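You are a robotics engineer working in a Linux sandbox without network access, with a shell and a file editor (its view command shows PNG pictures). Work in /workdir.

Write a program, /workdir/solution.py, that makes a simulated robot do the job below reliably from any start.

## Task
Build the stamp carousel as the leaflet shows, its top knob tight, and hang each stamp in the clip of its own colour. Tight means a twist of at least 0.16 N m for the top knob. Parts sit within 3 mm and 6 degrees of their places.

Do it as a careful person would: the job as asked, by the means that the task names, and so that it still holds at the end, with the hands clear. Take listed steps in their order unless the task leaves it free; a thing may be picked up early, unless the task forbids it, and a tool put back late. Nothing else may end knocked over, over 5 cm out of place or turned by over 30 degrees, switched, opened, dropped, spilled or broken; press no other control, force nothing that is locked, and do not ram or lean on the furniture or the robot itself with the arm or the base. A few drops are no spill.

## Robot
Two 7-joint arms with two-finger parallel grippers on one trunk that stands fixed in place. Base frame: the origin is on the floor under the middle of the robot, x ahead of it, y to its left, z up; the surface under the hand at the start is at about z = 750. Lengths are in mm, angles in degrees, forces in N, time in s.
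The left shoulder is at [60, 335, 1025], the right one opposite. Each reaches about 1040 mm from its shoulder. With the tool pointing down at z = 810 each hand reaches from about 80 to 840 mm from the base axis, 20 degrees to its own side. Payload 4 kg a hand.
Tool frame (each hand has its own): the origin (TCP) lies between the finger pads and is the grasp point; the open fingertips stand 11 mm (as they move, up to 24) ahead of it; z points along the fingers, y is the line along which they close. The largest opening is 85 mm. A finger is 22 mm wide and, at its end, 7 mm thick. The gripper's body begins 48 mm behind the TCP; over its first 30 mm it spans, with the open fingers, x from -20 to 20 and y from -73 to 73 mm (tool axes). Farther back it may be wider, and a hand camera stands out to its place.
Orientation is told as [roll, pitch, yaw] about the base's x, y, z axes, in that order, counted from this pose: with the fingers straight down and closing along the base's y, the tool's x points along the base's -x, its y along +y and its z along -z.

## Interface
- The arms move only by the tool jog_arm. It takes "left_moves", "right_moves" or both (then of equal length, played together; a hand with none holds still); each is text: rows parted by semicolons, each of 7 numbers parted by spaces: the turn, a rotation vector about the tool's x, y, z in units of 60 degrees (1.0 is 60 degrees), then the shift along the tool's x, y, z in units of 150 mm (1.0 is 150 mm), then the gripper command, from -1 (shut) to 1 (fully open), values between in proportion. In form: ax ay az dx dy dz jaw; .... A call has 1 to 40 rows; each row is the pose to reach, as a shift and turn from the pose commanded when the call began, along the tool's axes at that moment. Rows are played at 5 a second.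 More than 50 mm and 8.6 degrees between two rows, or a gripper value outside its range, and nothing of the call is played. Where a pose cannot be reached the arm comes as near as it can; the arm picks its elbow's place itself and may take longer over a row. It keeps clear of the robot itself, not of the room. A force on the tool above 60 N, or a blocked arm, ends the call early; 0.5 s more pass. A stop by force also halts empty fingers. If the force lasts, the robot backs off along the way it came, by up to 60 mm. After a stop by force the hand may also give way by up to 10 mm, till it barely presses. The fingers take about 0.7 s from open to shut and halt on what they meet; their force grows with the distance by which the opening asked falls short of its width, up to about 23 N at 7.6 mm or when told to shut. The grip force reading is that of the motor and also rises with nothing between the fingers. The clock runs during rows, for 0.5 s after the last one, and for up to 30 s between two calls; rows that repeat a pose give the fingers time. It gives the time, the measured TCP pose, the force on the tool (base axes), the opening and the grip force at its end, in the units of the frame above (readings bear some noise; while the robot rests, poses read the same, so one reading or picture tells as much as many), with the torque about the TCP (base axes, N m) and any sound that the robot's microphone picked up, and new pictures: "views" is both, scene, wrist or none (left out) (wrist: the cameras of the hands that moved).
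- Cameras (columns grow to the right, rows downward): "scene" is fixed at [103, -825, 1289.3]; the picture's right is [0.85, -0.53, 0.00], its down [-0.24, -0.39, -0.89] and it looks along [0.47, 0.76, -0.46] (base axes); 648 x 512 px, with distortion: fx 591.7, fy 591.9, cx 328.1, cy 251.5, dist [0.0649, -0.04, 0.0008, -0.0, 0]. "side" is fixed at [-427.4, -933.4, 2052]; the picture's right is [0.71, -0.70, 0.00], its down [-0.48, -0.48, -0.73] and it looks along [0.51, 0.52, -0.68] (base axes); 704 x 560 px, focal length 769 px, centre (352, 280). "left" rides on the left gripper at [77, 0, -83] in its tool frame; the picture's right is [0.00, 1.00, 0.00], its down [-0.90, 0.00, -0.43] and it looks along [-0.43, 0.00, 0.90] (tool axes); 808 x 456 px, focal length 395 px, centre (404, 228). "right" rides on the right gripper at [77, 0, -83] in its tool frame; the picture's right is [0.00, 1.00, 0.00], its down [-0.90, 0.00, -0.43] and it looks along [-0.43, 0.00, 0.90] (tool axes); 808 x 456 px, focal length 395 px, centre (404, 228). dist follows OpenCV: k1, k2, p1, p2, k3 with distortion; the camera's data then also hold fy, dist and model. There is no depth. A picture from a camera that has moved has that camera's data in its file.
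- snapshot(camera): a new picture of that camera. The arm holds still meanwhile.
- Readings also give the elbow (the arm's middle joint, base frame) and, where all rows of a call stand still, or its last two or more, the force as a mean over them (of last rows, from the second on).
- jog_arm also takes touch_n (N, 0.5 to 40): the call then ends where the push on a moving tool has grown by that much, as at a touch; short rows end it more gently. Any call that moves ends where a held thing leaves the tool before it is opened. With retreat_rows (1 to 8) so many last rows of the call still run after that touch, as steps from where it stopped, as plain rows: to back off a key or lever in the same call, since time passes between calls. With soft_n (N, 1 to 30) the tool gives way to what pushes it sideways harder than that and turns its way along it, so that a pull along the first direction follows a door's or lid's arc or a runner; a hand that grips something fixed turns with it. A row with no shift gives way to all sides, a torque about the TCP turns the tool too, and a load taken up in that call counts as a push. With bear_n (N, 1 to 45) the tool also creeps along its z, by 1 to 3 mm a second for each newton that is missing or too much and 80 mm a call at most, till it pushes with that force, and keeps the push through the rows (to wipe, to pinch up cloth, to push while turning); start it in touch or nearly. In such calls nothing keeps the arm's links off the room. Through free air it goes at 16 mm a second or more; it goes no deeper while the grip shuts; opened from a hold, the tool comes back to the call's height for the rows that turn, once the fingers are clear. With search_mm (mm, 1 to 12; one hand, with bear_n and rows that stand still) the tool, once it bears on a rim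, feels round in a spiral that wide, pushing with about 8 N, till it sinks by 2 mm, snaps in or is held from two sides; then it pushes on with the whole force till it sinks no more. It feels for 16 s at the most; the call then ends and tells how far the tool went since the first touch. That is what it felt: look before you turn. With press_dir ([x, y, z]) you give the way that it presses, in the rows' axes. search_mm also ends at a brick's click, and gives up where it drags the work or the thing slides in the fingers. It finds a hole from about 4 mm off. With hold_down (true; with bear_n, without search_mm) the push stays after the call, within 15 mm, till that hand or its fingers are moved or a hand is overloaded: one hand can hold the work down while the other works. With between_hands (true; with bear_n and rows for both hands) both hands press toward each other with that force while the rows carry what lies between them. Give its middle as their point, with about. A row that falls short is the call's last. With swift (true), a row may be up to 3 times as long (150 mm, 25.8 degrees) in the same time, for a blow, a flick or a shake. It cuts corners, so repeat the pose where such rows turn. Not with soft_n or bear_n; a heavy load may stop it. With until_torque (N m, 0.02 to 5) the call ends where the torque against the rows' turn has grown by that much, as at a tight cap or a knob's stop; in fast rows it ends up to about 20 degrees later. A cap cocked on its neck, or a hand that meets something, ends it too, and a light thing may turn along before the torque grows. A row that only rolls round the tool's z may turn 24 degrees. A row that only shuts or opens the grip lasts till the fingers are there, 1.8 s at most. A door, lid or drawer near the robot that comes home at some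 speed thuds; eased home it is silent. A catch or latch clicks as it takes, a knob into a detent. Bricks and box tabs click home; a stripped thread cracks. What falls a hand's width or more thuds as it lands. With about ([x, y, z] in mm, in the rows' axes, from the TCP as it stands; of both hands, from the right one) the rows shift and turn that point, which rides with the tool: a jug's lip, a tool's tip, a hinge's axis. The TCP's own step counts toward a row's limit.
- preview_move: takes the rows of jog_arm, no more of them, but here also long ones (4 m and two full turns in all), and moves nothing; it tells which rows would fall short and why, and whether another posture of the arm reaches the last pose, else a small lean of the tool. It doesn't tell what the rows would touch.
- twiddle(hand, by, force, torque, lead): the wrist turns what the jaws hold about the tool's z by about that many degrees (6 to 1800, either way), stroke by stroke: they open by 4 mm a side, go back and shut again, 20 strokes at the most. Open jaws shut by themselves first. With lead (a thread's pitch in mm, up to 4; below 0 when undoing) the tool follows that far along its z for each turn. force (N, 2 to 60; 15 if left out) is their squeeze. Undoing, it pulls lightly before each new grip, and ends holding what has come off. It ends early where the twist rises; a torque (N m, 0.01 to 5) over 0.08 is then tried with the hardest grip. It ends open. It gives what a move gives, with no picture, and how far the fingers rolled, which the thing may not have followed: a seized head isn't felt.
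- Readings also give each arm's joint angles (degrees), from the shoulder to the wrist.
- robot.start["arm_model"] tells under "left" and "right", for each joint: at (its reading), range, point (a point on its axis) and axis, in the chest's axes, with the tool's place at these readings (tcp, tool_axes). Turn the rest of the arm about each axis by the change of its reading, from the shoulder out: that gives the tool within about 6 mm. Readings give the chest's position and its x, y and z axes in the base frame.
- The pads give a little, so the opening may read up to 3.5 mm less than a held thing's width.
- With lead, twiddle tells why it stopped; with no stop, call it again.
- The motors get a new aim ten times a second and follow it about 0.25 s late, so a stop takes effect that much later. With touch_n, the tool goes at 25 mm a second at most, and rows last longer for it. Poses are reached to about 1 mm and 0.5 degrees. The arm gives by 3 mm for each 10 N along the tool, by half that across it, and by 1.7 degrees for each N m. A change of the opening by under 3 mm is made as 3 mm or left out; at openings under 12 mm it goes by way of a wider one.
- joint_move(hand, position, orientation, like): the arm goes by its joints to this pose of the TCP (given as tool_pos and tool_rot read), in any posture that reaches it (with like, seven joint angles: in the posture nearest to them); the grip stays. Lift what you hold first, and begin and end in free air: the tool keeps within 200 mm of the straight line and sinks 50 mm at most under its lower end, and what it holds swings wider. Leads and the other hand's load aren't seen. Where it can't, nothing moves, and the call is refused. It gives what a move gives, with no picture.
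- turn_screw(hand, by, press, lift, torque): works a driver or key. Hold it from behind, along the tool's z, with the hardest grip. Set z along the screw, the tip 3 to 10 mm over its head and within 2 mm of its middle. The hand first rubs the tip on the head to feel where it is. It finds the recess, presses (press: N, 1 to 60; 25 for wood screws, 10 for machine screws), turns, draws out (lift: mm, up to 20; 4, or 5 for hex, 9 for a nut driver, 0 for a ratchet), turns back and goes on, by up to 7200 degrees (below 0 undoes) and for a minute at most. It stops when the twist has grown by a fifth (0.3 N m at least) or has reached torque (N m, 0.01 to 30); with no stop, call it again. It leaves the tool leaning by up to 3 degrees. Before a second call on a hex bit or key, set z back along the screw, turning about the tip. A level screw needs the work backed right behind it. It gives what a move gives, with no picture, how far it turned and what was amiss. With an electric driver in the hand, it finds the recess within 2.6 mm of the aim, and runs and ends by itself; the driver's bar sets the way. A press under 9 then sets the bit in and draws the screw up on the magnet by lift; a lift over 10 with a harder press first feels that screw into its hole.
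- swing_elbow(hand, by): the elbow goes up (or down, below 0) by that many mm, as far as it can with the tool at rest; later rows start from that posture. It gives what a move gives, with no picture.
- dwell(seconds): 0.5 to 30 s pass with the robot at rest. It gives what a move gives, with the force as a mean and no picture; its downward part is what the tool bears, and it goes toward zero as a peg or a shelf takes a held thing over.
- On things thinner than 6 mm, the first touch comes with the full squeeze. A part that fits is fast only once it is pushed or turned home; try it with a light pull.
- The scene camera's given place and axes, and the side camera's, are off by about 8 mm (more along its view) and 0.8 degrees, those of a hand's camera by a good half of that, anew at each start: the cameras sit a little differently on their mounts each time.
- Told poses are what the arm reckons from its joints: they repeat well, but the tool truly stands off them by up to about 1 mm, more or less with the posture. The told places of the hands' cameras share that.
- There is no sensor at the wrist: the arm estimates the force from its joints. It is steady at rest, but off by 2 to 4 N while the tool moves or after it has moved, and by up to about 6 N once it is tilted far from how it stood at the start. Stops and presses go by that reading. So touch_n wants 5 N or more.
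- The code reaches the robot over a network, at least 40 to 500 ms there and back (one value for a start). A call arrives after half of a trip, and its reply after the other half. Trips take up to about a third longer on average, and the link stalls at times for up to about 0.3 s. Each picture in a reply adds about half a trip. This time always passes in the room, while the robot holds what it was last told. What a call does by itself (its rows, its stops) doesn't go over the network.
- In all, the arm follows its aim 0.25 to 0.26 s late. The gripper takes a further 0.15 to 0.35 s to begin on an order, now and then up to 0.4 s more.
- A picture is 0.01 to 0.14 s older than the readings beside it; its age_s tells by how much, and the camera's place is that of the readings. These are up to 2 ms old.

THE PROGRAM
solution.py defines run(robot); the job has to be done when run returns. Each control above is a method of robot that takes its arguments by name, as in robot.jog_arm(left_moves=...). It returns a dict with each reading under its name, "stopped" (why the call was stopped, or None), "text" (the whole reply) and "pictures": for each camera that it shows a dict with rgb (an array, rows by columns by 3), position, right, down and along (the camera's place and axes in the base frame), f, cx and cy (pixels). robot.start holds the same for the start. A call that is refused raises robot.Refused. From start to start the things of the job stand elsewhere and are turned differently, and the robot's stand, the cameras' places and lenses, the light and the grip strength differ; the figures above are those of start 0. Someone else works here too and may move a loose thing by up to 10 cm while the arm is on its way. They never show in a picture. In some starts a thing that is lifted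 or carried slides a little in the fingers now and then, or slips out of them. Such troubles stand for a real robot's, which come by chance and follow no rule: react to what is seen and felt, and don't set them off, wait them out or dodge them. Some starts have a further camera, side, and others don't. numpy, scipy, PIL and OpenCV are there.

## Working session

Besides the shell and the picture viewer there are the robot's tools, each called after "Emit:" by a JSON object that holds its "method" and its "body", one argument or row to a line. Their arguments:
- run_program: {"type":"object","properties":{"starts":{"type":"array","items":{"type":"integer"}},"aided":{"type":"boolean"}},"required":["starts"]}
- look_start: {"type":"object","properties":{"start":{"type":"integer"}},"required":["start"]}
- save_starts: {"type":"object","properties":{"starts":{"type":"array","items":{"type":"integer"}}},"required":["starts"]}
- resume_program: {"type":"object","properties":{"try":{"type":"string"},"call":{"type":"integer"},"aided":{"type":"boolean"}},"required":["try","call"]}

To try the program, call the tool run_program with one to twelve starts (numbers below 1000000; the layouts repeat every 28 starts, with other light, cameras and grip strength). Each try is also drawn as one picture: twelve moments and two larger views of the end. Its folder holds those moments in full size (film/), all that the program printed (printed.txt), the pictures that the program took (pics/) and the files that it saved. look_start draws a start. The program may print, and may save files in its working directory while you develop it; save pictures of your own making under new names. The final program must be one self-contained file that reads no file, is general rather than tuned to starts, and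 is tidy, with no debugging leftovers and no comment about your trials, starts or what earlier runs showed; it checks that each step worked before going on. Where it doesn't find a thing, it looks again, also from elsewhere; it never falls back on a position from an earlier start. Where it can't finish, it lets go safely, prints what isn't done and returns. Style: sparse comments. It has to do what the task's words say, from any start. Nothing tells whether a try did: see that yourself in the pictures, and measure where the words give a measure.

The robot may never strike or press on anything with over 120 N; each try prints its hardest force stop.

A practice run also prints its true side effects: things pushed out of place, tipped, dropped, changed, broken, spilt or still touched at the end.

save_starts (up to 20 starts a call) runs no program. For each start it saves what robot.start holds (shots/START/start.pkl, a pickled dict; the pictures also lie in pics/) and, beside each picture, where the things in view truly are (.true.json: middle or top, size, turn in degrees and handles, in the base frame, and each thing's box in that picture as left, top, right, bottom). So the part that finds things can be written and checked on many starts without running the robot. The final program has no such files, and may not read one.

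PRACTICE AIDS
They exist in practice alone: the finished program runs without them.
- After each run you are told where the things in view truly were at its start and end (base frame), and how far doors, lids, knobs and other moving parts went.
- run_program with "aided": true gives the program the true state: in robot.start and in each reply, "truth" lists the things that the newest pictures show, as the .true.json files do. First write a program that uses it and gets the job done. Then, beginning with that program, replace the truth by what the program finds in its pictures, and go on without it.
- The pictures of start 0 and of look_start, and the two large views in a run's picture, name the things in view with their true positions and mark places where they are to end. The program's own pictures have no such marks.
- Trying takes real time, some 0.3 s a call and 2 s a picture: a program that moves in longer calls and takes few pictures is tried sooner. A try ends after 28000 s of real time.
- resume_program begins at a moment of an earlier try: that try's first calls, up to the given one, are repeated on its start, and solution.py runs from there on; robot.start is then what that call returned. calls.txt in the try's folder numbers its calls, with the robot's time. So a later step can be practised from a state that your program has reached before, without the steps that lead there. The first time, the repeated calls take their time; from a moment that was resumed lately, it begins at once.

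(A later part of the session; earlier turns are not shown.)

```bash
cd /workdir && cat src/e_find.py
```

```text
class Plan:
    """Pictures laid flat on a level plane over the table, 2 mm a cell."""

    corner, cell = np.array([100.0, -720.0]), 2.0

    def __init__(self, views, back=850):
        self.views, self.cells = views, (round((back + 30 - self.corner[0]) / self.cell), 700)

    def layers(self, images, height):
        ends = np.float32([[0, 0], [9, 0], [9, 9], [0, 9]])
        for view, image in zip(self.views, images):
            below = (view.eye.p[:2] - self.corner) / self.cell + ends
            pixels = view.eye.local(np.c_[self.corner + self.cell * below, np.full(4, height)])
            frame = np.array([[view.focal, 0, view.middle[0]], [0, view.focal, view.middle[1]], [0, 0, 1]])
            H = np.linalg.lstsq(np.c_[below[:, ::-1], np.ones(4)], pixels @ frame.T, rcond=None)[0].T
            flat, seen = (cv2.warpPerspective(m, H, self.cells[::-1], flags=cv2.INTER_LINEAR | cv2.WARP_INVERSE_MAP)
                          for m in (image, view.free))
            depth = np.add.outer(H[2, 1] * np.arange(self.cells[0]), H[2, 0] * np.arange(self.cells[1])) + H[2, 2]
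            yield flat.astype(np.float32), (seen * (depth > 40) * np.clip((620 - depth) / 250, 0, 1)).astype(np.float32)

    def vote(self, layers):
        total, count = 0, 0.35
        for flat, seen in layers:
            total, count = total + flat * seen, count + seen
        return total / count

    def paint(self, name, height):
        return self.vote(self.layers([view.paint(name) for view in self.views], height)) / 255

    def brightness(self, height):
        return self.layers([view.image[..., 1] for view in self.views], height)

    def dark_spots(self, height, radius, ring):
        """High where a dark disc has a brighter ring all round it."""
        n = round(ring / self.cell)
        kernel = (abs(np.hypot(*np.mgrid[-n:n + 1, -n:n + 1]) - ring / self.cell) < 0.5).astype(np.uint8)
        layers = []
        for flat, seen in self.brightness(height):
            middle = cv2.GaussianBlur(flat, (0, 0), radius / self.cell / 2)
            like = np.clip(1 - (middle + 8) / (cv2.erode(flat, kernel) + 8), 0, 0.6)
            layers.append((like, cv2.erode(seen, kernel)))
        return self.vote(layers)

    def blur(self, image, width):
        return cv2.GaussianBlur(image, (0, 0), width / self.cell)

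    def index(self, points):
        cell = np.clip(np.rint((points[..., :2] - self.corner) / self.cell), 0, np.array(self.cells) - 1).astype(int)
        return cell[..., 0], cell[..., 1]

    def places(self):
        return self.corner + self.cell * np.moveaxis(np.indices(self.cells), 0, -1)

    def peaks(self, stack, count, apart, least):
        """The best cells of a stack of maps: value, layer and place."""
        stack, places, found = np.array(stack), self.places(), []
        best, layer = stack.max(0), stack.argmax(0)
        for _ in range(count):
            i = np.unravel_index(best.argmax(), best.shape)
            if best[i] < least:
                break
            found.append((best[i], layer[i], places[i]))
            best[np.linalg.norm(places - places[i], axis=-1) < apart] = -9
        return found


def balance_colours(views):
    spots = grid(np.arange(300, 640, 6.0), np.arange(-420, 420, 6.0), [TABLE])
    colours = np.vstack([view.pick(view.image, view.pixels(spots[view.shows(spots)])) for view in views]) + 1
    tint, grey = colours / colours.mean(1, keepdims=True), np.ones(3)
    for spread in (0.16, 0.08, 0.04):
        plain = (abs(tint - grey).max(1) < spread) & (colours.mean(1) > 50)
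        grey = np.median(tint[plain], 0)
    views[0].camera.grey = (grey * np.median(colours[plain])).astype(np.float32)
    for view in views:
        view.maps = {key: m for key, m in view.maps.items() if key == "edges"}


def best_views(point, views, count):
    seen = [view for view in views if view.shows(point + 12 * CORNERS).mean() > 0.6]
    return sorted(seen, key=lambda view: np.linalg.norm(view.eye.p - point))[:count]


def paint_groups(part):
    names = {str(k): colour for k, colour in enumerate(part.colours)} | {"wood": "wood", "black": "black"}
    groups = [(colour, np.flatnonzero(part.shape.paints == key)) for key, colour in names.items()]
    return [(colour, i) for colour, i in groups if len(i)]


def gleam(sleeve, view):
    """How clearly a bright streak runs along the sleeve from end to end and no farther, 0 to 1."""
    angles = np.radians(heading(sleeve.pose.local(view.eye.p)) + np.arange(-60, 61, 8))
    lines = 9 * np.c_[np.cos(angles), np.sin(angles), 0 * angles][:, None] + np.outer((-4, 3, 14, 26, 38, 49, 56), UP)
    light = np.log(view.pick(view.image, view.pixels(sleeve.pose(lines))).min(-1) + 25)
    beyond = np.maximum(light[:, ::6].max(1), np.median(light))
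    return np.clip((light[:, 1:-1].min(1) - beyond).max() / 0.25, 0, 1)


def likeness(part, view, others=()):
    """How well the view bears out the part's pose, 0 to 1, and how much of the part it can see."""
    points, tangents, weight, share = outline(part, view, others)
    if share < 0.1:
        return 0.0, 0.0
    points = part.pose(points)
    uv, normal, strength = view.edges(points, tangents @ part.pose.R.T, 3)
    miss = ((view.pixels(points) - uv) * normal).sum(1) / max(1, 200 / view.eye.local(part.centre)[2])
    scores = [np.average(np.sqrt(strength) * np.exp(-0.5 * miss ** 2), weights=weight)]
    shape, eye, tints = part.shape, part.pose.local(view.eye.p), []
    if shape is TUBE:
        scores[0] += 0.4 * max(0, gleam(part, view) - scores[0])
    for colour, i in paint_groups(part):
        i = i[(shape.normals[i] * unit(eye - shape.skin[i])).sum(1) > 0.3]
        i = i[::len(i) // 60 + 1]
        points = part.pose(shape.skin[i])
        points = points[unhidden(points, view, [part] + in_front(part, view, others))]
        if len(points) > 3:
            tints.append((like_paint(view.colours(points), colour, 0.35).mean(), 0.3 if colour == "wood" else 1))
    if tints:
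        scores.append(np.average([t for t, _ in tints], weights=[w for _, w in tints]))
    return float(np.prod(scores) ** (1 / len(scores))), share


def agreement(part, views, others=()):
    score, share = np.array([likeness(part, view, others) for view in views] + [(0, 0.1)]).T
    return score @ share / share.sum()


def rough_scores(part, places, turns, views, edges):
    """Quick scores of many poses at once, by colours or by edges."""
    shape, total = part.shape, 0
    for view in views:
        eye = np.einsum("nij,ni->nj", turns, view.eye.p - places)
        ray = unit(eye - shape.centre)

        def placed(points):
            return places[:, None] + points @ turns.transpose(0, 2, 1)

        if edges:
            i = np.random.default_rng(0).permutation(len(shape.points))[:700]
            a, b = ray @ shape.face1[i].T, ray @ shape.face2[i].T
            pose, j = np.nonzero(np.where(shape.sharp[i], np.maximum(a, b) > 0, abs(a + b) < 0.25))
            R, i = turns[pose], i[j]
            points = places[pose] + np.einsum("nij,nj->ni", R, shape.points[i])
            uv, normal = view.normals(points, np.einsum("nij,nj->ni", R, shape.tangents[i]))
            like = view.contrast(uv, normal) * view.pick(view.free, uv)
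            total += np.bincount(pose, like * shape.length[i], len(places)) / np.bincount(pose, shape.length[i], len(places))
        groups = paint_groups(part)
        for colour, i in groups:
            i = np.random.default_rng(0).permutation(i)[:120 // len(groups)]
            facing = np.clip(ray @ shape.normals[i].T, 0.01, 0.5)
            like = view.pick(view.paint(colour), view.pixels(placed(shape.skin[i]))) / 255
            total += (like * facing).sum(1) / facing.sum(1) / len(groups)
    return total


def lowest(shape, turns):
    return (turns[:, 2] @ shape.cloud[::3].T).min(1)


def search(part, anchor, spots, turns, views, others, tries=3):
    """Tries the part with its anchor at each spot and in each turn. Gives the best score and pose."""
    flat = (turns[:, 2, 2] > 0.9999).all() or (abs(turns[:, 2, 2]) < 1e-4).all()
    low = np.tile(lowest(part.shape, turns), len(spots))
    places = (spots[:, None] - turns @ anchor).reshape(-1, 3)
    turns = np.tile(turns, (len(spots), 1, 1))
    keep = np.flatnonzero(abs(places[:, 2] + low - TABLE - 5) < 11)
    if len(keep) > 700 and part.colours:
        keep = keep[np.argsort(-rough_scores(part, places[keep], turns[keep], views[:3], False))[:700]]
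    if len(keep):
        keep = keep[np.argsort(-rough_scores(part, places[keep], turns[keep], views[:4], True))]
    tried, results = [], [(0.0, None)]
    for k in keep:
        trial = part.at(Pose(places[k], turns[k]))
        if all(difference(trial, pose) > 4 for pose in tried):
            tried.append(trial.pose)
            tilt = 0.1 if flat else 10
            fit([Prior(trial, [5, 5, 4, tilt, tilt, 10])], views, (5, 4, 3, 2), others)
            height = trial.cloud()[:, 2].min() - TABLE
            score = agreement(trial, views, others) - 0.03 * max(0, -2 - height)
            results.append((score + 0.04 * (flat and min(abs(height), abs(height - BOARD)) < 2), trial.pose))
            if len(tried) == tries:
                break
    return max(results, key=lambda result: result[0])


def difference(part, pose):
    """How far the part's surface stands out of its shape at another pose."""
    return part.shape.gap(pose.local(part.pose(part.shape.cloud[::9]))).max()


def attitudes(leans, spins, step=12):
    """Turns whose axis leans by those angles, all round, with each of the spins about it."""
    turns = []
    for angle in leans:
        ways = max(1, round(360 * math.sin(math.radians(angle)) / step))
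        turns += [turn(angle * toward(360 * k / ways)) @ yawed(spin + 360 * k / ways) for k in range(ways) for spin in spins]
    return np.array(turns)


def around(place, heights, reach=3.0):
    return np.r_[place, 0] + grid((-reach, 0, reach), (-reach, 0, reach), heights)


def stamp_guesses(part, plan):
    shape = part.shape
    anchor = UP * (shape.head + shape.height) / 2
    half = 180 if shape is LARGE_STAMP else 90
    standing = [attitudes((0,), range(0, half, 6)), attitudes((10, 18), range(0, half, 12), 7)]
    lying = [attitudes((76, 88, 100), range(0, half, 45), 8), attitudes((32, 46, 60, 112, 180), range(0, half, 30), 14)]
    filled = [cv2.morphologyEx(view.paint(part.colours[0]), cv2.MORPH_CLOSE, disc(9)) for view in plan.views]
    peaks = []
    for heights, families in ((np.array([12, 20, 28]), lying), (anchor[2] + np.array([0, 4, 8]), standing)):
        heights = heights + TABLE
        votes = [plan.blur(plan.vote(plan.layers(filled, height)) / 255, 7) for height in heights]
        peaks += [(vote, heights[k], place, families) for vote, k, place in plan.peaks(votes, 3, 20, 0.2)]
    for _, height, place, families in sorted(peaks, key=lambda peak: -peak[0]):
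        yield anchor, around(place, height + np.array([-3, 2]), 2.5), families


def disc(radius):
    return cv2.getStructuringElement(cv2.MORPH_ELLIPSE, (2 * radius + 1,) * 2)


def knob_guesses(part, plan):
    heights = TABLE + np.array([8, 15, 22, 30])
    votes = [plan.blur(plan.paint("brass", height), 7) for height in heights]
    families = [attitudes((0,), (0,)), attitudes((55, 70, 85), (0,), 15), attitudes((15, 165, 180), (0,), 15)]
    for _, k, place in plan.peaks(votes, 4, 30, 0.25):
        yield KNOB.centre, around(place, TABLE + np.array([14.5, 18.5, 22.5])), families


def wheel_guesses(part, plan):
    clips = [np.minimum(plan.blur(plan.paint(colour, TABLE + 12), 7), 0.2) for colour in part.colours]
    headings, votes = np.arange(0, 360, 8), []
    for angle in headings:
        shifts = [np.rint(-part.shape.reach * toward(angle + 90 * k)[:2] / plan.cell).astype(int) for k in range(4)]
        votes.append(sum(np.roll(clip, shift, (0, 1)) for clip, shift in zip(clips, shifts)))
    for _, k, place in plan.peaks(votes, 2, 30, 0.25):
        level = attitudes((0,), headings[k] + np.arange(-8, 9, 4))
        tilted = np.vstack([turn(7 * toward(a)) @ level for a in range(0, 360, 45)])
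        steps = np.arange(-7.5, 8, 2.5)
        yield np.zeros(3), np.r_[place, TABLE] + grid(steps, steps, (0, BOARD)), [level, tilted]


def sleeve_guesses(part, plan):
    heights = TABLE + SLEEVE + np.array([0, BOARD])
    for _, k, place in plan.peaks([plan.dark_spots(height, 3, 6.6) for height in heights], 4, 15, 0.15):
        yield UP * SLEEVE, around(place, heights[k:k + 1], 1.2), [attitudes((0,), (0,)), attitudes((10,), (0,))]
    # A lying sleeve shows a bright streak between darker flanks.
    u, v = np.mgrid[-14:15, -14:15] * plan.cell
    headings, streaks = np.arange(0, 180, 10), []
    layers = list(plan.brightness(TABLE + 17))
    covered = plan.vote((1, seen) for _, seen in layers)
    light = np.log(plan.vote(layers) / (covered + 1e-3) + 40)
    steel = (1 - plan.blur(plan.paint("wood", TABLE + 17), 3)) * cv2.erode(covered, disc(8))
    steel *= np.clip(1 - 3 * plan.blur(plan.paint("cloth", TABLE + 17), 15), 0, 1)
    for angle in headings:
        c, s, _ = toward(angle)
        strips = [np.exp(-0.5 * ((v * c - u * s - off) / 2) ** 2) * (abs(u * c + v * s) < 22) for off in (-8, 0, 8)]
        left, middle, right = (cv2.filter2D(light, -1, strip / strip.sum()) for strip in strips)
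        streaks.append((middle - np.maximum(left, right)) * steel)
    for _, k, place in plan.peaks(streaks, 6, 25, 0.06):
        spots = np.r_[place, TABLE] + grid(np.arange(-7.5, 8, 1.5), np.arange(-4.5, 5, 1.5), [8.7]) @ yawed(headings[k]).T
        for rise, slopes in (0, (90,)), (BOARD, (90,)), (BOARD / 2, (80, 100)):
            turns = [yawed(headings[k] + a) @ turn([0, slope, 0]) for a in range(-6, 7, 3) for slope in slopes]
            yield TUBE.centre, spots + rise * UP, [np.array(turns)]


def find_foot(views):
    plan = Plan(views)
    layers = []
    for flat, seen in plan.brightness(TABLE + 9):
        def mean(inner, outer):
            r = np.hypot(*np.mgrid[-38:39, -38:39]) * plan.cell
            kernel = np.float32((r >= inner) & (r < outer))
            share = cv2.filter2D(seen, -1, kernel / kernel.sum())
            return cv2.filter2D(np.log(flat + 10) * seen, -1, kernel / kernel.sum()) / (share + 1e-3), share
        (middle, a), (ring, b) = mean(40, 58), mean(62, 74)
        layers.append((ring - middle, a * b * (np.minimum(a, b) > 0.3)))
    results = [(0.0, None)]
    for _, _, place in plan.peaks([plan.vote(layers)], 4, 60, 0.1):
        foot = Part("foot", FOOT, (), Pose([*place, TABLE]))
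        fit([Prior(foot, [8, 8, 1, 0.1, 0.1, 0.1])], views, (8, 5, 3, 2))
        results.append((agreement(foot, views), foot.pose))
    return max(results, key=lambda result: result[0])


def find_boards(views):
    plan = Plan(views)
    wood = np.minimum(plan.paint("wood", TABLE + BOARD), 0.6)
    headings, votes = np.arange(-30, 31, 3), []
    u, v = np.mgrid[-90:91, -90:91] * plan.cell
    for angle in headings:
        c, s, _ = toward(angle)
        kernel = np.float32((abs(u * c + v * s) < 135) & (abs(v * c - u * s) < 105))
        votes.append(cv2.filter2D(wood, -1, kernel / kernel.sum()))
    return [Part("board", PLANK, (), Pose([*place, TABLE], yawed(headings[k])))
            for _, k, place in plan.peaks(votes, 2, 230, 0.3)]


GUESSES = {LARGE_STAMP: stamp_guesses, SMALL_STAMP: stamp_guesses, KNOB: knob_guesses, TUBE: sleeve_guesses,
           LARGE_WHEEL: wheel_guesses, SMALL_WHEEL: wheel_guesses}


def find(part, views, others, back):
    """Looks for a loose part in the views. Gives the best score and pose."""
    best = 0.0, None
    for anchor, spots, families in GUESSES[part.shape](part, Plan(views, back)):
        spot = spots.mean(0)
        near = best_views(spot, views, 5)
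        if not near or any(other.shape.gap(other.pose.local(spot)) < 2 for other in others):
            continue
        for turns in families:
            score, pose = search(part, anchor, spots, turns, near, others)
            if score > best[0] and not overlaps(part.at(pose), others):
                best = score, pose
        if best[0] > 0.64:
            break
    return best


def overlaps(part, others):
    points = part.cloud()[::3]
    return any((other.shape.gap(other.pose.local(points)) < -1.5).mean() > 0.04
               or np.linalg.norm(other.centre - part.centre) < 12 for other in others
               if np.linalg.norm(other.centre - part.centre) < other.shape.radius + part.shape.radius)


def read_label(stamp, views, others):
    """Turns a large stamp's pose so that its label, pale with dark print, is on the -y side."""
    spots = grid(np.arange(-16, 17, 2.0), [10.2], (7.5, 9.5, 11.5))
    for view in views if stamp.shape is LARGE_STAMP else ():
        ray = stamp.pose.local(view.eye.p)
        face = stamp.pose(spots * (1, np.sign(ray[1]), 1))
        face = face[unhidden(face, view, [stamp] + in_front(stamp, view, others))]
        if len(face) > 25:
            _, saturation, value = view.colours(face).T
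            signs = (0.38 - np.median(saturation)) / 0.1, (np.log(value + 0.05).std() - 0.14) / 0.08
            stamp.label -= np.clip(800 * ray[1] / (ray @ ray), -2, 2) ** 3 * np.clip(signs, -1, 1).sum()
    stamp.label = np.clip(stamp.label, -20, 20)
    if stamp.label < 0:
        stamp.pose, stamp.label = spun(stamp.pose, 180), -stamp.label


LARGE_COLOURS, SMALL_COLOURS = ("red", "yellow", "green", "blue"), ("pink", "orange", "teal", "purple")


def kit():
    return ([Part("large wheel", LARGE_WHEEL, LARGE_COLOURS), Part("small wheel", SMALL_WHEEL, SMALL_COLOURS)]
            + [Part(colour + " stamp", LARGE_STAMP, (colour,)) for colour in LARGE_COLOURS]
            + [Part(colour + " stamp", SMALL_STAMP, (colour,)) for colour in SMALL_COLOURS]
            + [Part("knob", KNOB, ("brass",)), Part("first sleeve", TUBE), Part("second sleeve", TUBE)])
```

```bash
cd /workdir && cat src/f_scene.py
```

```text
CARRY = TABLE + np.array([92, 135, 205, 260])
PITCH, TWIST = 1.0, 0.26


class Scene:
    """What stands on the table, and the room that it leaves for a hand."""

    def __init__(self):
        self.parts, self.boards, self.cloth = [], [], np.zeros((0, 3))
        self.back, self.wall = math.inf, math.inf

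    def set_boards(self, boards):
        """The hands stay over the work area: the leaflets lean behind it, and a wall stands at its left."""
        self.boards = boards
        middle = np.mean([board.pose.p for board in boards], 0)
        self.back, self.wall = middle[0] + 215, middle[1] + 545

    def besides(self, *parts):
        return [part for part in self.parts if part not in parts]

    def fixed_gap(self, points):
        gaps = [points[:, 2] - TABLE, self.wall - points[:, 1]]
        gaps.append(np.maximum((self.back - points[:, 0]) * 0.8 + (points[:, 2] - TABLE) * 0.6, points[:, 2] - TABLE - 275))
        return min(np.min(gaps), *(PLANK.gap(board.pose.local(points)).min() for board in self.boards), 30)

    def hand_room(self, tool, opening, things):
        centre, half = hand_boxes(opening)
        half = half + np.array([0, 0, 2, 3] * 2 + [3] * 7)[:, None]
        room = self.fixed_gap(tool((centre[:, None] + half[:, None] * CORNERS).reshape(-1, 3)))
        clouds = [(tool.local(self.cloth), np.arange(len(centre)))] if tool.p[2] < TABLE + 100 else []
        for thing in things + self.boards:
            near = np.flatnonzero(box_gap(tool.local(thing.centre), centre, half) < thing.shape.radius + room)
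            if len(near):
                points = thing.shape.points if thing.shape is PLANK else thing.shape.cloud
                clouds.append(((tool.inverse() @ thing.pose)(points), near))
        for points, near in clouds:
            for k in near:
                close = points[abs(points[:, 2] - centre[k, 2]) < half[k, 2] + room]
                room = min(room, box_gap(close, centre[k], half[k]).min(initial=room))
        return room

    def part_room(self, part, things):
        points, room = part.pose(part.shape.cloud[::3]), 30
        for thing in things:
            if np.linalg.norm(thing.centre - part.centre) < thing.shape.radius + part.shape.radius + room:
                room = min(room, thing.shape.gap(thing.pose.local(points)).min())
        return room

    def inside(self, place):
        """How far the place lies within the span of the two boards."""
        corners = np.vstack([board.pose(CORNERS * (135, 105, 0)) for board in self.boards])[:, :2]
        return cv2.pointPolygonTest(cv2.convexHull(np.float32(corners)), (float(place[0]), float(place[1])), True)

    def floor(self, place, radius):
        """Height of the level ground within that radius, or None at an edge or off the boards' span."""
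        if self.inside(place) < radius / 2:
            return None
        gap = min((abs(board.pose.local(np.r_[place[:2], 0])[:2]) - (135, 105)).max() for board in self.boards)
        return TABLE if gap > radius else TABLE + BOARD if gap < -radius else None


class Grip:
    """How a part sits in the hand. The tool pose is given in the part's frame."""

    def __init__(self, tool, waist, width, firm=True):
        self.pose, self.waist, self.width, self.opening, self.firm = tool.inverse(), UP * waist, width, width + 12, firm

    def tool(self, pose):
        return pose @ self.pose.inverse()

    def tilt(self):
        return math.degrees(math.atan2(self.pose.R[0, 2], -self.pose.R[2, 2]))


def band_grip(part, band, spin, tilt):
    """A grip on a round band, for a camera heading round the part's axis and a tilt of the fingers to it."""
    height, radius, depth = band
    axes = hand_down(spin, tilt)
    # A part that lies low is taken with the pads' lower corners.
    corner = (depth - 11) * np.clip(2 * (part.pose.R @ axes)[2, 0], -1, 1) * (lean(part.pose.R) > 45)
    return Grip(Pose(UP * height - axes @ (corner, 0, fingertip(2 * radius) - depth), axes), height, 2 * radius)


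def pinch(part, height, side, tilt):
    """A grip across the part however it lies, good enough to drag it; None if the pads cannot get round it."""
    axes, points, spot = hand_down(side, tilt), part.cloud(), part.pose(UP * height)
    tips = spot + 6 * axes[:, 2]
    tips[2] = max(tips[2], points[:, 2].min() + 3 + 11 * abs(axes[2, 0]))
    x, y, z = ((points - tips) @ axes).T
    y, (low, _, deep) = y[(abs(x) < 12) & (z < 1)], (spot - tips) @ axes
    if abs(low) > 9 or deep > -1 or not len(y) or np.ptp(y) > 70:
        return None
    tool = Pose(tips + axes @ (0, (y.min() + y.max()) / 2, -fingertip(np.ptp(y))), axes)
    return Grip(part.pose.inverse() @ tool, height, np.ptp(y), False)


class Route:
    """A checked way in: where the hand hovers, in which posture, and where it ends."""

    def __init__(self, arm, hover, posture, goal, cost):
        self.arm, self.hover, self.posture, self.goal, self.cost = arm, hover, posture, goal, cost


class Arm:
    def __init__(self, robot, name, scene):
        self.robot, self.name, self.scene = robot, name, scene
        self.side = 1 if name == "left" else -1
        start = robot.start
        self.chain = Chain(start["arm_model"][name], Pose(start["chest position"], np.array(start["chest axes"]).T))
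        self.camera, self.held, self.grip, self.parked = Camera(), None, None, False
        self.first = View(start["pictures"][name], self.camera, 85.0)
        self.offsets = [self.first.tool.p - start[f"{name}_tool_pos"]]
        self.note(start)
        self.aim, self.opening = self.tool, 85.0

    def note(self, reply):
        def reading(key):
            return np.array(reply[f"{self.name}_{key}"], float)

        self.joints, self.width, self.force = reading("joint angles"), float(reading("grip_width")), reading("ft_force")
        axes = Rotation.from_euler("xyz", reading("tool_rot"), degrees=True).as_matrix() @ DOWN
        self.told = reading("tool_pos")
        self.tool = Pose(self.told + np.median(self.offsets, 0), axes)

    def settle(self, reply, goal):
        """Takes in a reply. True if the hand got there."""
        self.note(reply)
        miss, give = goal.offset(self.tool), 0.4 * np.linalg.norm(self.force)
        arrived = not reply["stopped"] and np.linalg.norm(miss[:3]) < 3.5 + give and np.linalg.norm(miss[3:]) < 2.5
        pressing = not reply["stopped"] and np.linalg.norm(self.force) > 6
        self.aim, self.parked = goal if arrived or pressing else self.tool, False
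        if self.held and self.width < self.grip.width / 2:
            part = self.let_go()
            self.jaws(self.grip.width + 9)
            raise Mishap(f"the {part.name} slipped out of the fingers")
        return arrived

    def let_go(self):
        part, self.held = self.held, None
        part.pose = self.tool @ self.grip.pose
        return part

    def play(self, poses, **options):
        inverse = self.aim.inverse()
        rows = [[*turn_of((inverse @ pose).R) / 60, *(inverse @ pose).p / 150, self.opening / 42.5 - 1] for pose in poses]
        text = ";".join(" ".join(f"{value:.5f}" for value in row) for row in rows)
        return self.settle(self.robot.jog_arm(**{f"{self.name}_moves": text}, **options), poses[-1])

    def slide(self, *goals, step=40.0, **options):
        """Straight moves through the goals. True if the hand got there."""
        poses = [self.aim]
        for goal in goals:
            poses += poses[-1].path(goal, step)
        return all(self.play(poses[k:k + 18], **options) for k in range(1, len(poses), 18))

    def creep(self, goal, touch):
        """A straight move that ends at a touch. True if the hand got there, or nearly."""
        return any(self.slide(goal, touch_n=touch) or np.linalg.norm(goal.p - self.tool.p) < 2.2 for _ in range(2))

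    def feel(self):
        """Circles with a light push till the held part sinks, and follows it down."""
        self.play([self.aim] * 2, bear_n=8, search_mm=4, press_dir=(-self.aim.R[2]).tolist())
        self.aim = self.tool

    def jaws(self, opening):
        self.opening = opening
        self.play([self.aim] * 2)

    def twiddle(self, angle):
        """Turns the knob. Gives how far the fingers rolled and whether the twist stopped them."""
        reply = self.robot.twiddle(hand=self.name, by=angle, force=15, torque=TWIST, lead=PITCH)
        self.note(reply)
        self.aim, self.opening = self.tool, self.width
        return reply["fingers rolled"], "torque asked" in (reply["stopped"] or "")

    def look(self):
        view = View(self.robot.snapshot(camera=self.name)["pictures"][self.name], self.camera, self.width)
        self.offsets.append(view.tool.p - self.told)
        return view

    def strain(self, q):
        """A cost for a posture; infinite where it will not do."""
        margin, joints = self.chain.margin(q), self.chain.forward(q)[2]
        if margin < 2 or joints[3, 1] > self.scene.wall - 60 or joints[3, 1] * self.side < 40:
            return math.inf
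        return 0.05 * abs(q[2]) + 0.6 * max(0, 14 - margin) + 8 * (q[5] < 0)

    def trace(self, q, poses):
        """The posture after straight moves through the poses, and the worst strain on the way."""
        last, worst = self.chain.forward(q)[0], self.strain(q)
        for goal in poses:
            for pose in last.path(goal, 25):
                q = self.chain.follow(q, pose)
                if q is None or self.chain.margin(q) < 1:
                    return None, math.inf
                worst = max(worst, self.strain(q))
            last = goal
        return q, worst

    def perch(self, pose, height):
        """The pose raised till the hand and its load are at that height, and kept within easy reach."""
        centre, half = hand_boxes(40)
        low = (pose(centre)[:, 2] - half @ abs(pose.R[2])).min()
        if self.held:
            low = min(low, (pose @ self.grip.pose)(self.held.shape.cloud[::7])[:, 2].min())
        pose = pose + UP * max(0, height - low)
        out = pose(self.chain.wrist) - self.chain.shoulder
        farthest = math.sqrt(max(705 ** 2 - out[2] ** 2, 1))
        return pose + unit(out * (1, 1, 0)) * min(0, farthest - across(out))

    def route(self, poses):
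        """The best way to play the poses, from the first on, or None if the arm cannot."""
        postures = [(self.strain(q), q) for q in self.chain.postures(poses[-1], (0, -18, 18, -36, 36, -60, 60))]
        for cost, q in sorted(postures, key=lambda posture: posture[0])[:5]:
            if cost < math.inf:
                q, cost = self.trace(q, poses[-2::-1])
            if cost < math.inf and self.trace(q, [self.perch(poses[0], CARRY[0] + 20)])[1] < math.inf:
                return Route(self, poses[0], q, poses[-1], cost)
        return None

    def room(self, tool):
        room = self.scene.hand_room(tool, self.width, self.scene.parts)
        if self.held:
            load = self.held.at(tool @ self.grip.pose)
            room = min(room, self.scene.part_room(load, self.scene.parts), self.scene.fixed_gap(load.cloud()[::5]))
        return room

    def lifts(self, pose, posture):
        """For each carrying height, a pose that is reached from there by a clear straight move, and its posture."""
        least = min(3, self.room(pose) - 1)
        for height in CARRY:
            perch = self.perch(pose, height)
            q = self.trace(posture, [perch])[0]
            if q is None or any(self.room(step) < least for step in pose.path(perch, 20)):
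                return
            yield perch, q

    def transits(self, route):
        """Ways to the route's hover, the lowest first: up, across by the joints, down."""
        ways = [(*a, *b) for a in self.lifts(self.aim, self.joints) for b in self.lifts(route.hover, route.posture)]
        for up, start, over, end in sorted(ways, key=lambda way: way[0].p[2] + way[2].p[2]):
            tools = [self.chain.forward(q)[0] for q in np.linspace(start, end, int(abs(end - start).max() / 5) + 2)]
            places, low = np.array([tool.p for tool in tools]), min(up.p[2], over.p[2])
            direct = places[:, 2].min() > low - 48 and off_line(places, up.p, over.p).max() < 190
            if direct and all(self.room(tool) > 16 * (low < CARRY[-1]) for tool in tools):
                yield up, over, end

    def swing(self, goal, posture):
        angles = Rotation.from_matrix(goal.R @ DOWN).as_euler("xyz", degrees=True)
        try:
            reply = self.robot.joint_move(hand=self.name, position=(goal.p + self.told - self.tool.p).tolist(),
                                          orientation=angles.tolist(), like=posture.tolist())
        except self.robot.Refused:
            return False
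        if not self.settle(reply, goal):
            raise Mishap(f"the {self.name} arm was held up")
        return True

    def cross(self, route):
        for up, over, posture in itertools.islice(self.transits(route), 4):
            if np.linalg.norm(up.p - self.aim.p) > 1 and not self.slide(up):
                raise Mishap(f"the {self.name} hand could not rise")
            if self.swing(over, posture):
                return True
        return False

    def travel(self, route):
        """Goes to above the route's hover, if need be by way of a high place before the shoulder."""
        if self.cross(route):
            return
        for side in (0, -90, 90, 180):
            middle = self.route([Pose(self.chain.shoulder * (1, 0.75, 0) + (370, 0, TABLE + 300), hand_down(side))])
            if middle and self.cross(middle) and self.cross(route):
                return
        raise Mishap(f"the {self.name} hand found no way there")

    def descend(self, route):
        if np.linalg.norm(route.hover.p - self.aim.p) > 1 and not self.slide(route.hover):
            raise Mishap(f"the {self.name} hand could not come down")

    def go(self, route):
        self.travel(route)
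        self.descend(route)

    def park(self):
        if not self.parked:
            self.go(self.route([Pose(self.chain.shoulder * (1, 1, 0) + (250, 0, TABLE + 310), hand_down(0))]))
            self.parked = True
```

```bash
cd /workdir && cat src/g_watch.py
```

```text
STACK = {"first sleeve": FOOT_TOP, "large wheel": FOOT_TOP + SLEEVE, "second sleeve": FOOT_TOP + SLEEVE + HUB,
         "small wheel": FOOT_TOP + 2 * SLEEVE + HUB, "knob": FOOT_TOP + 2 * SLEEVE + 2 * HUB}
UNSCREWED = 6.0
BELIEVABLE = 0.5
WIDE_FIT = 8, 5, 3, 2, 2


def is_stamp(part):
    return part.shape in (LARGE_STAMP, SMALL_STAMP)


def is_wheel(part):
    return part.shape in (LARGE_WHEEL, SMALL_WHEEL)


def resting(part, sideways):
    level = lean(part.pose.R) < 2.5
    return Prior(part, [sideways, sideways, 1.0] + [0.2 if level else 2.0] * 2 + [3 * sideways])


class Watch:
    """Finds the parts with the hands' cameras and keeps track of them."""

    def __init__(self, robot):
        self.scene = Scene()
        self.arms = [Arm(robot, name, self.scene) for name in ("left", "right")]
        self.foot = Part("foot", FOOT)
        self.parts = {part.name: part for part in kit()}
        self.given_up, self.dice = [], np.random.default_rng(0)

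    def loose(self):
        return [part for part in self.scene.parts if not part.mounted and part is not self.foot]

    def mounted(self):
        return [part for part in self.scene.parts if part.mounted]

    def missing(self):
        held = [arm.held for arm in self.arms]
        return [part for part in self.parts.values() if part not in self.scene.parts and part not in held]

    def forget(self, parts):
        self.scene.parts = self.scene.besides(*parts)
        for part in parts:
            part.mounted = False

    def wheel_of(self, stamp):
        return self.parts["large wheel" if stamp.shape is LARGE_STAMP else "small wheel"]

    def seat(self, part):
        """Where the part belongs. A stamp's label faces outward; the others keep their turn."""
        if not is_stamp(part):
            return stood_up(part.pose, self.foot.pose.p + UP * STACK[part.name])
        wheel = self.wheel_of(part)
        out = wheel.pose.R @ toward(90 * wheel.colours.index(part.colours[0]))
        return Pose(wheel.pose(5 * UP) + wheel.shape.reach * out - part.shape.seat * UP, yawed(heading(out) + 90))

    def over_seat(self, part):
        if part.pose is None or is_stamp(part) and not self.wheel_of(part).mounted:
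            return False
        off = part.pose.p - self.seat(part).p
        return across(off) < 35 and off[2] > -10

    def take(self, arm):
        for other in self.arms:
            if other is not arm:
                other.park()
        return arm

    def nearest(self, place):
        return min(self.arms, key=lambda arm: (not arm.held, across(place - arm.chain.shoulder)))

    def view_from(self, arm, place, side):
        """A picture with the camera high over that place, or as near as the arm gets."""
        place = np.r_[place[:2], TABLE + (290 if arm.held else 232)] - 77 * toward(side)
        place[:2] = np.minimum(place[:2], (self.scene.back, self.scene.wall - 130))
        out = (place - arm.chain.shoulder) * (1, 1, 0)
        place += unit(out) * (np.clip(across(out), 250, 600 if arm.held else 630) - across(out))
        route = arm.route([Pose(place, hand_down(side))])
        if route is None:
            return []
        self.take(arm).go(route)
        if not arm.held and arm.width < 60:
            arm.jaws(85)
        return [arm.look()]

    def circle(self, place):
        """Pictures of a place from three sides."""
        arm, start = self.nearest(place), self.dice.uniform(-25, 25)
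        sides = start + np.array([180, -100 * arm.side, 10 * arm.side])
        return [view for side in sides for view in self.view_from(arm, place + 95 * toward(side), side)]

    def tour(self, arm, middle):
        stops = (-290, 250, 180), (-150, 250, 180), (-60, 40, -90), (-60, 210, -90), (130, 250, 0), (-60, 400, 90)
        return [view for x, y, side in stops for view in self.view_from(arm, middle + (x, arm.side * y, 0), arm.side * side)]

    def survey(self):
        views = {arm: [arm.first] for arm in self.arms}
        score, pose = find_foot([arm.first for arm in self.arms])
        middle = pose.p if score > 0.2 else np.mean([arm.tool.p for arm in self.arms], 0) + (80, -40, 0)
        self.scene.wall = max(middle[1] + 520, 470)
        for shift in (0, -70, 70):
            for arm, own in views.items():
                own += self.tour(arm, middle + (shift, 0, 0))
                calibrate_on_pads(own)
                balance_colours(own)
            everything = sum(views.values(), [])
            score, self.foot.pose = find_foot(everything)
            boards = find_boards(everything)
            if score > 0.3 and len(boards) == 2:
                break
        else:
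            raise Trouble("the foot and the two boards were not found")
        priors = [Prior(part, [10, 10, 0.3, 0.05, 0.05, 5]) for part in [self.foot] + boards]
        fit(priors, everything, WIDE_FIT, calibrate=True)
        self.scene.set_boards(boards)
        self.scene.parts = [self.foot]
        self.seek(everything)
        for arm, own in views.items():
            near = [part for part in self.scene.parts if len(best_views(part.centre, own, 3)) > 2]
            fit([resting(part, 3) for part in near], own, (3, 2, 2), self.scene.parts, calibrate=True)
        self.mark_cloth(Plan(everything))

    def mark_cloth(self, plan):
        places = plan.places()[::5, ::5][plan.blur(plan.paint("cloth", TABLE + 15), 8)[::5, ::5] > 0.4]
        places = places[places[:, 0] < self.scene.back]
        for part in self.scene.parts:
            places = places[np.linalg.norm(places - part.centre[:2], axis=1) > part.shape.radius + 15]
        self.scene.cloth = np.vstack([np.c_[places, np.full(len(places), TABLE + height)] for height in (15, 35)])

    def seek(self, views):
        for part in self.missing():
            score, pose = find(part, views, self.scene.parts, self.scene.back)
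            if score > BELIEVABLE + (0.05 if part.colours else 0.1):
                part.pose, part.label = pose, 0.0
                read_label(part, views, self.scene.parts)
                self.scene.parts.append(part)

    def doubted(self, views, parts):
        """The parts that the views show not to be where they were; those just nudged are followed."""
        gone = []
        for part in parts:
            score, share = np.array([likeness(part, view, self.scene.parts) for view in views]).T
            if share.max() > 0.7 and score @ share / share.sum() < BELIEVABLE:
                trial = part.at(part.pose)
                fit([resting(trial, 2)], views, WIDE_FIT, self.scene.parts)
                if agreement(trial, views, self.scene.parts) < BELIEVABLE - 0.1:
                    gone.append(part)
                else:
                    part.pose = trial.pose
        return gone

    def review(self, views):
        if not views:
            return
        self.check_carousel(views)
        for part in filter(self.over_seat, self.missing()):
            self.seen_seated(part, views)
        self.forget(self.doubted(views, self.loose()))
        self.seek(views)

    def hunt(self):
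        """Finds lost parts again: first round their last places, then all over the table."""
        for part in self.missing():
            if part in self.missing() and part.pose is not None:
                self.review(self.circle(part.centre))
        middle = np.mean([board.pose.p for board in self.scene.boards], 0) + (60, 0, 0)
        for arm in self.arms:
            if self.missing():
                self.review(self.tour(arm, middle + self.dice.uniform(-45, 45, 3)))
        self.given_up = self.missing()

    def check_hold(self, arm, view):
        """Measures how the part sits in the fingers. False if it cannot be made out there."""
        part, waist, others = arm.held, arm.grip.waist, self.scene.parts
        part.pose = view.tool @ arm.grip.pose
        read_label(part, [view], others)
        expected = outline(part, view, others)[2].sum() + 1e-6
        jaws, axis = view.tool.R[:, 1], part.pose.R[:, 2]
        axes = np.c_[cross(jaws, axis), jaws, axis]

        def fitted(swing, shift, play, reaches=WIDE_FIT):
            trial = part.at(part.pose)
            Prior(trial, [1] * 6, pivot=waist).move(np.r_[-shift * UP, swing * jaws])
            fit([Prior(trial, [3, 0.5, play, 0.7, 5, 8], axes, waist)], [view], reaches, others)
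            # A pose gains nothing by hiding edges, and large swings are unlikely.
            shown = min(1, outline(trial, view, others)[2].sum() / expected)
            swung = abs(part.pose.offset(trial.pose)[3:] @ jaws)
            return agreement(trial, [view], others) * math.sqrt(shown) - swung / 400, trial.pose

        score, pose = fitted(0, 0, 0.15, (3, 2, 2))
        results = [(score + 0.035, pose)]
        for swing, shift in grid((0, 8, -8, 18, -18), (0, 4, -3, 8)):
            if len(results) > 1 and max(score for score, _ in results) > 0.73:
                break
            results.append(fitted(swing, shift, 3))
        score, part.pose = max(results, key=lambda result: result[0])
        arm.grip.pose = view.tool.inverse() @ part.pose
        return score > BELIEVABLE - 0.1

    def carry_along(self, base, before):
        """What hangs on the foot or on a wheel follows it."""
        for part in self.mounted():
            if base is self.foot:
                part.pose = part.pose + (base.pose.p - before.p)
            elif is_stamp(part) and self.wheel_of(part) is base:
                part.pose = base.pose @ before.inverse() @ part.pose

    def check_wheel(self, wheel, views, others):
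        """Measures a mounted wheel's turn and tilt; it spins freely."""
        before, seat = wheel.pose, self.seat(wheel)
        others = [part for part in others if not (part.mounted and is_stamp(part) and self.wheel_of(part) is wheel)]

        def fitted(spin):
            trial = wheel.at(spun(seat, spin))
            fit([Prior(trial, [0.7, 0.7, 0.7, 1.5, 1.5, 8], pivot=np.zeros(3))], views, WIDE_FIT, others)
            return agreement(trial, views, others), trial.pose

        score, pose = fitted(0)
        if score < BELIEVABLE and max(likeness(wheel, view, others)[1] for view in views) > 0.2:
            spins = sorted(range(0, 360, 5), key=lambda spin: -agreement(wheel.at(spun(seat, spin)), views, others))
            score, pose = max([(score + 0.08, pose)] + [fitted(spin) for spin in spins[:3]], key=lambda result: result[0])
        if score > 0.3:
            wheel.pose = pose
            self.carry_along(wheel, before)
        return score

    def check_carousel(self, views):
        """Measures where the foot and its wheels stand. False if the views do not show them there."""
        others = self.scene.parts + [arm.held for arm in self.arms if arm.held]
        before = self.foot.pose
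        fit([Prior(self.foot, [3, 3, 0.7, 0.1, 0.1, 0.1], pivot=np.zeros(3))], views, WIDE_FIT, others)
        self.carry_along(self.foot, before)
        scores = [self.check_wheel(wheel, views, others) for wheel in filter(is_wheel, self.mounted())]
        return agreement(self.foot, views, others) > 0.4 or max(scores, default=0) > BELIEVABLE

    def find_carousel(self):
        for _ in range(3):
            views, before = self.circle(self.foot.pose.p), self.foot.pose
            if views and self.check_carousel(views):
                return views
            score, pose = find_foot(views) if views else (0, None)
            if score > 0.3:
                before, self.foot.pose = self.foot.pose, pose
                self.carry_along(self.foot, before)
                if self.check_carousel(views):
                    return views
        raise Trouble("the carousel is no longer to be found")

    def seen_seated(self, part, views):
        """True if the views show the part in its place, or so near it that it need only be set right there."""
        seat, pivot = self.seat(part), UP * (part.shape.seat if is_stamp(part) else 0)
        others = self.scene.besides(part)

        def fitted(pose):
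            trial = part.at(pose)
            if is_wheel(part):
                self.check_wheel(trial, views, others)
            else:
                fit([Prior(trial, [1.5, 1.5, 1.5, 3, 3, 10], pivot=pivot)], views, WIDE_FIT, others)
            off = np.linalg.norm(trial.pose(pivot) - pose(pivot))
            near = off < 3 + 2 * is_stamp(part) and lean(trial.pose.R) < 6 + 9 * is_stamp(part)
            return agreement(trial, views, others) * near, trial.pose

        starts = [seat] + [seat + UNSCREWED * UP] * (part.shape is KNOB)
        if is_stamp(part):
            starts = [stood_up(part.pose, seat.p)] * (across(part.centre - seat.p) < 10) + [spun(seat, a) for a in (0, 30, -30)]
        score, pose = 0, None
        for start in starts:
            if score < 0.68:
                score, pose = max((score, pose), fitted(start), key=lambda result: result[0])
        # An empty clip looks a little like its stamp in a single view.
        if score < BELIEVABLE + (0.05 if is_stamp(part) and len(views) < 2 else -0.07):
            return False
        self.scene.parts = others + [part]
        part.pose, part.mounted = pose, True
        return True
```

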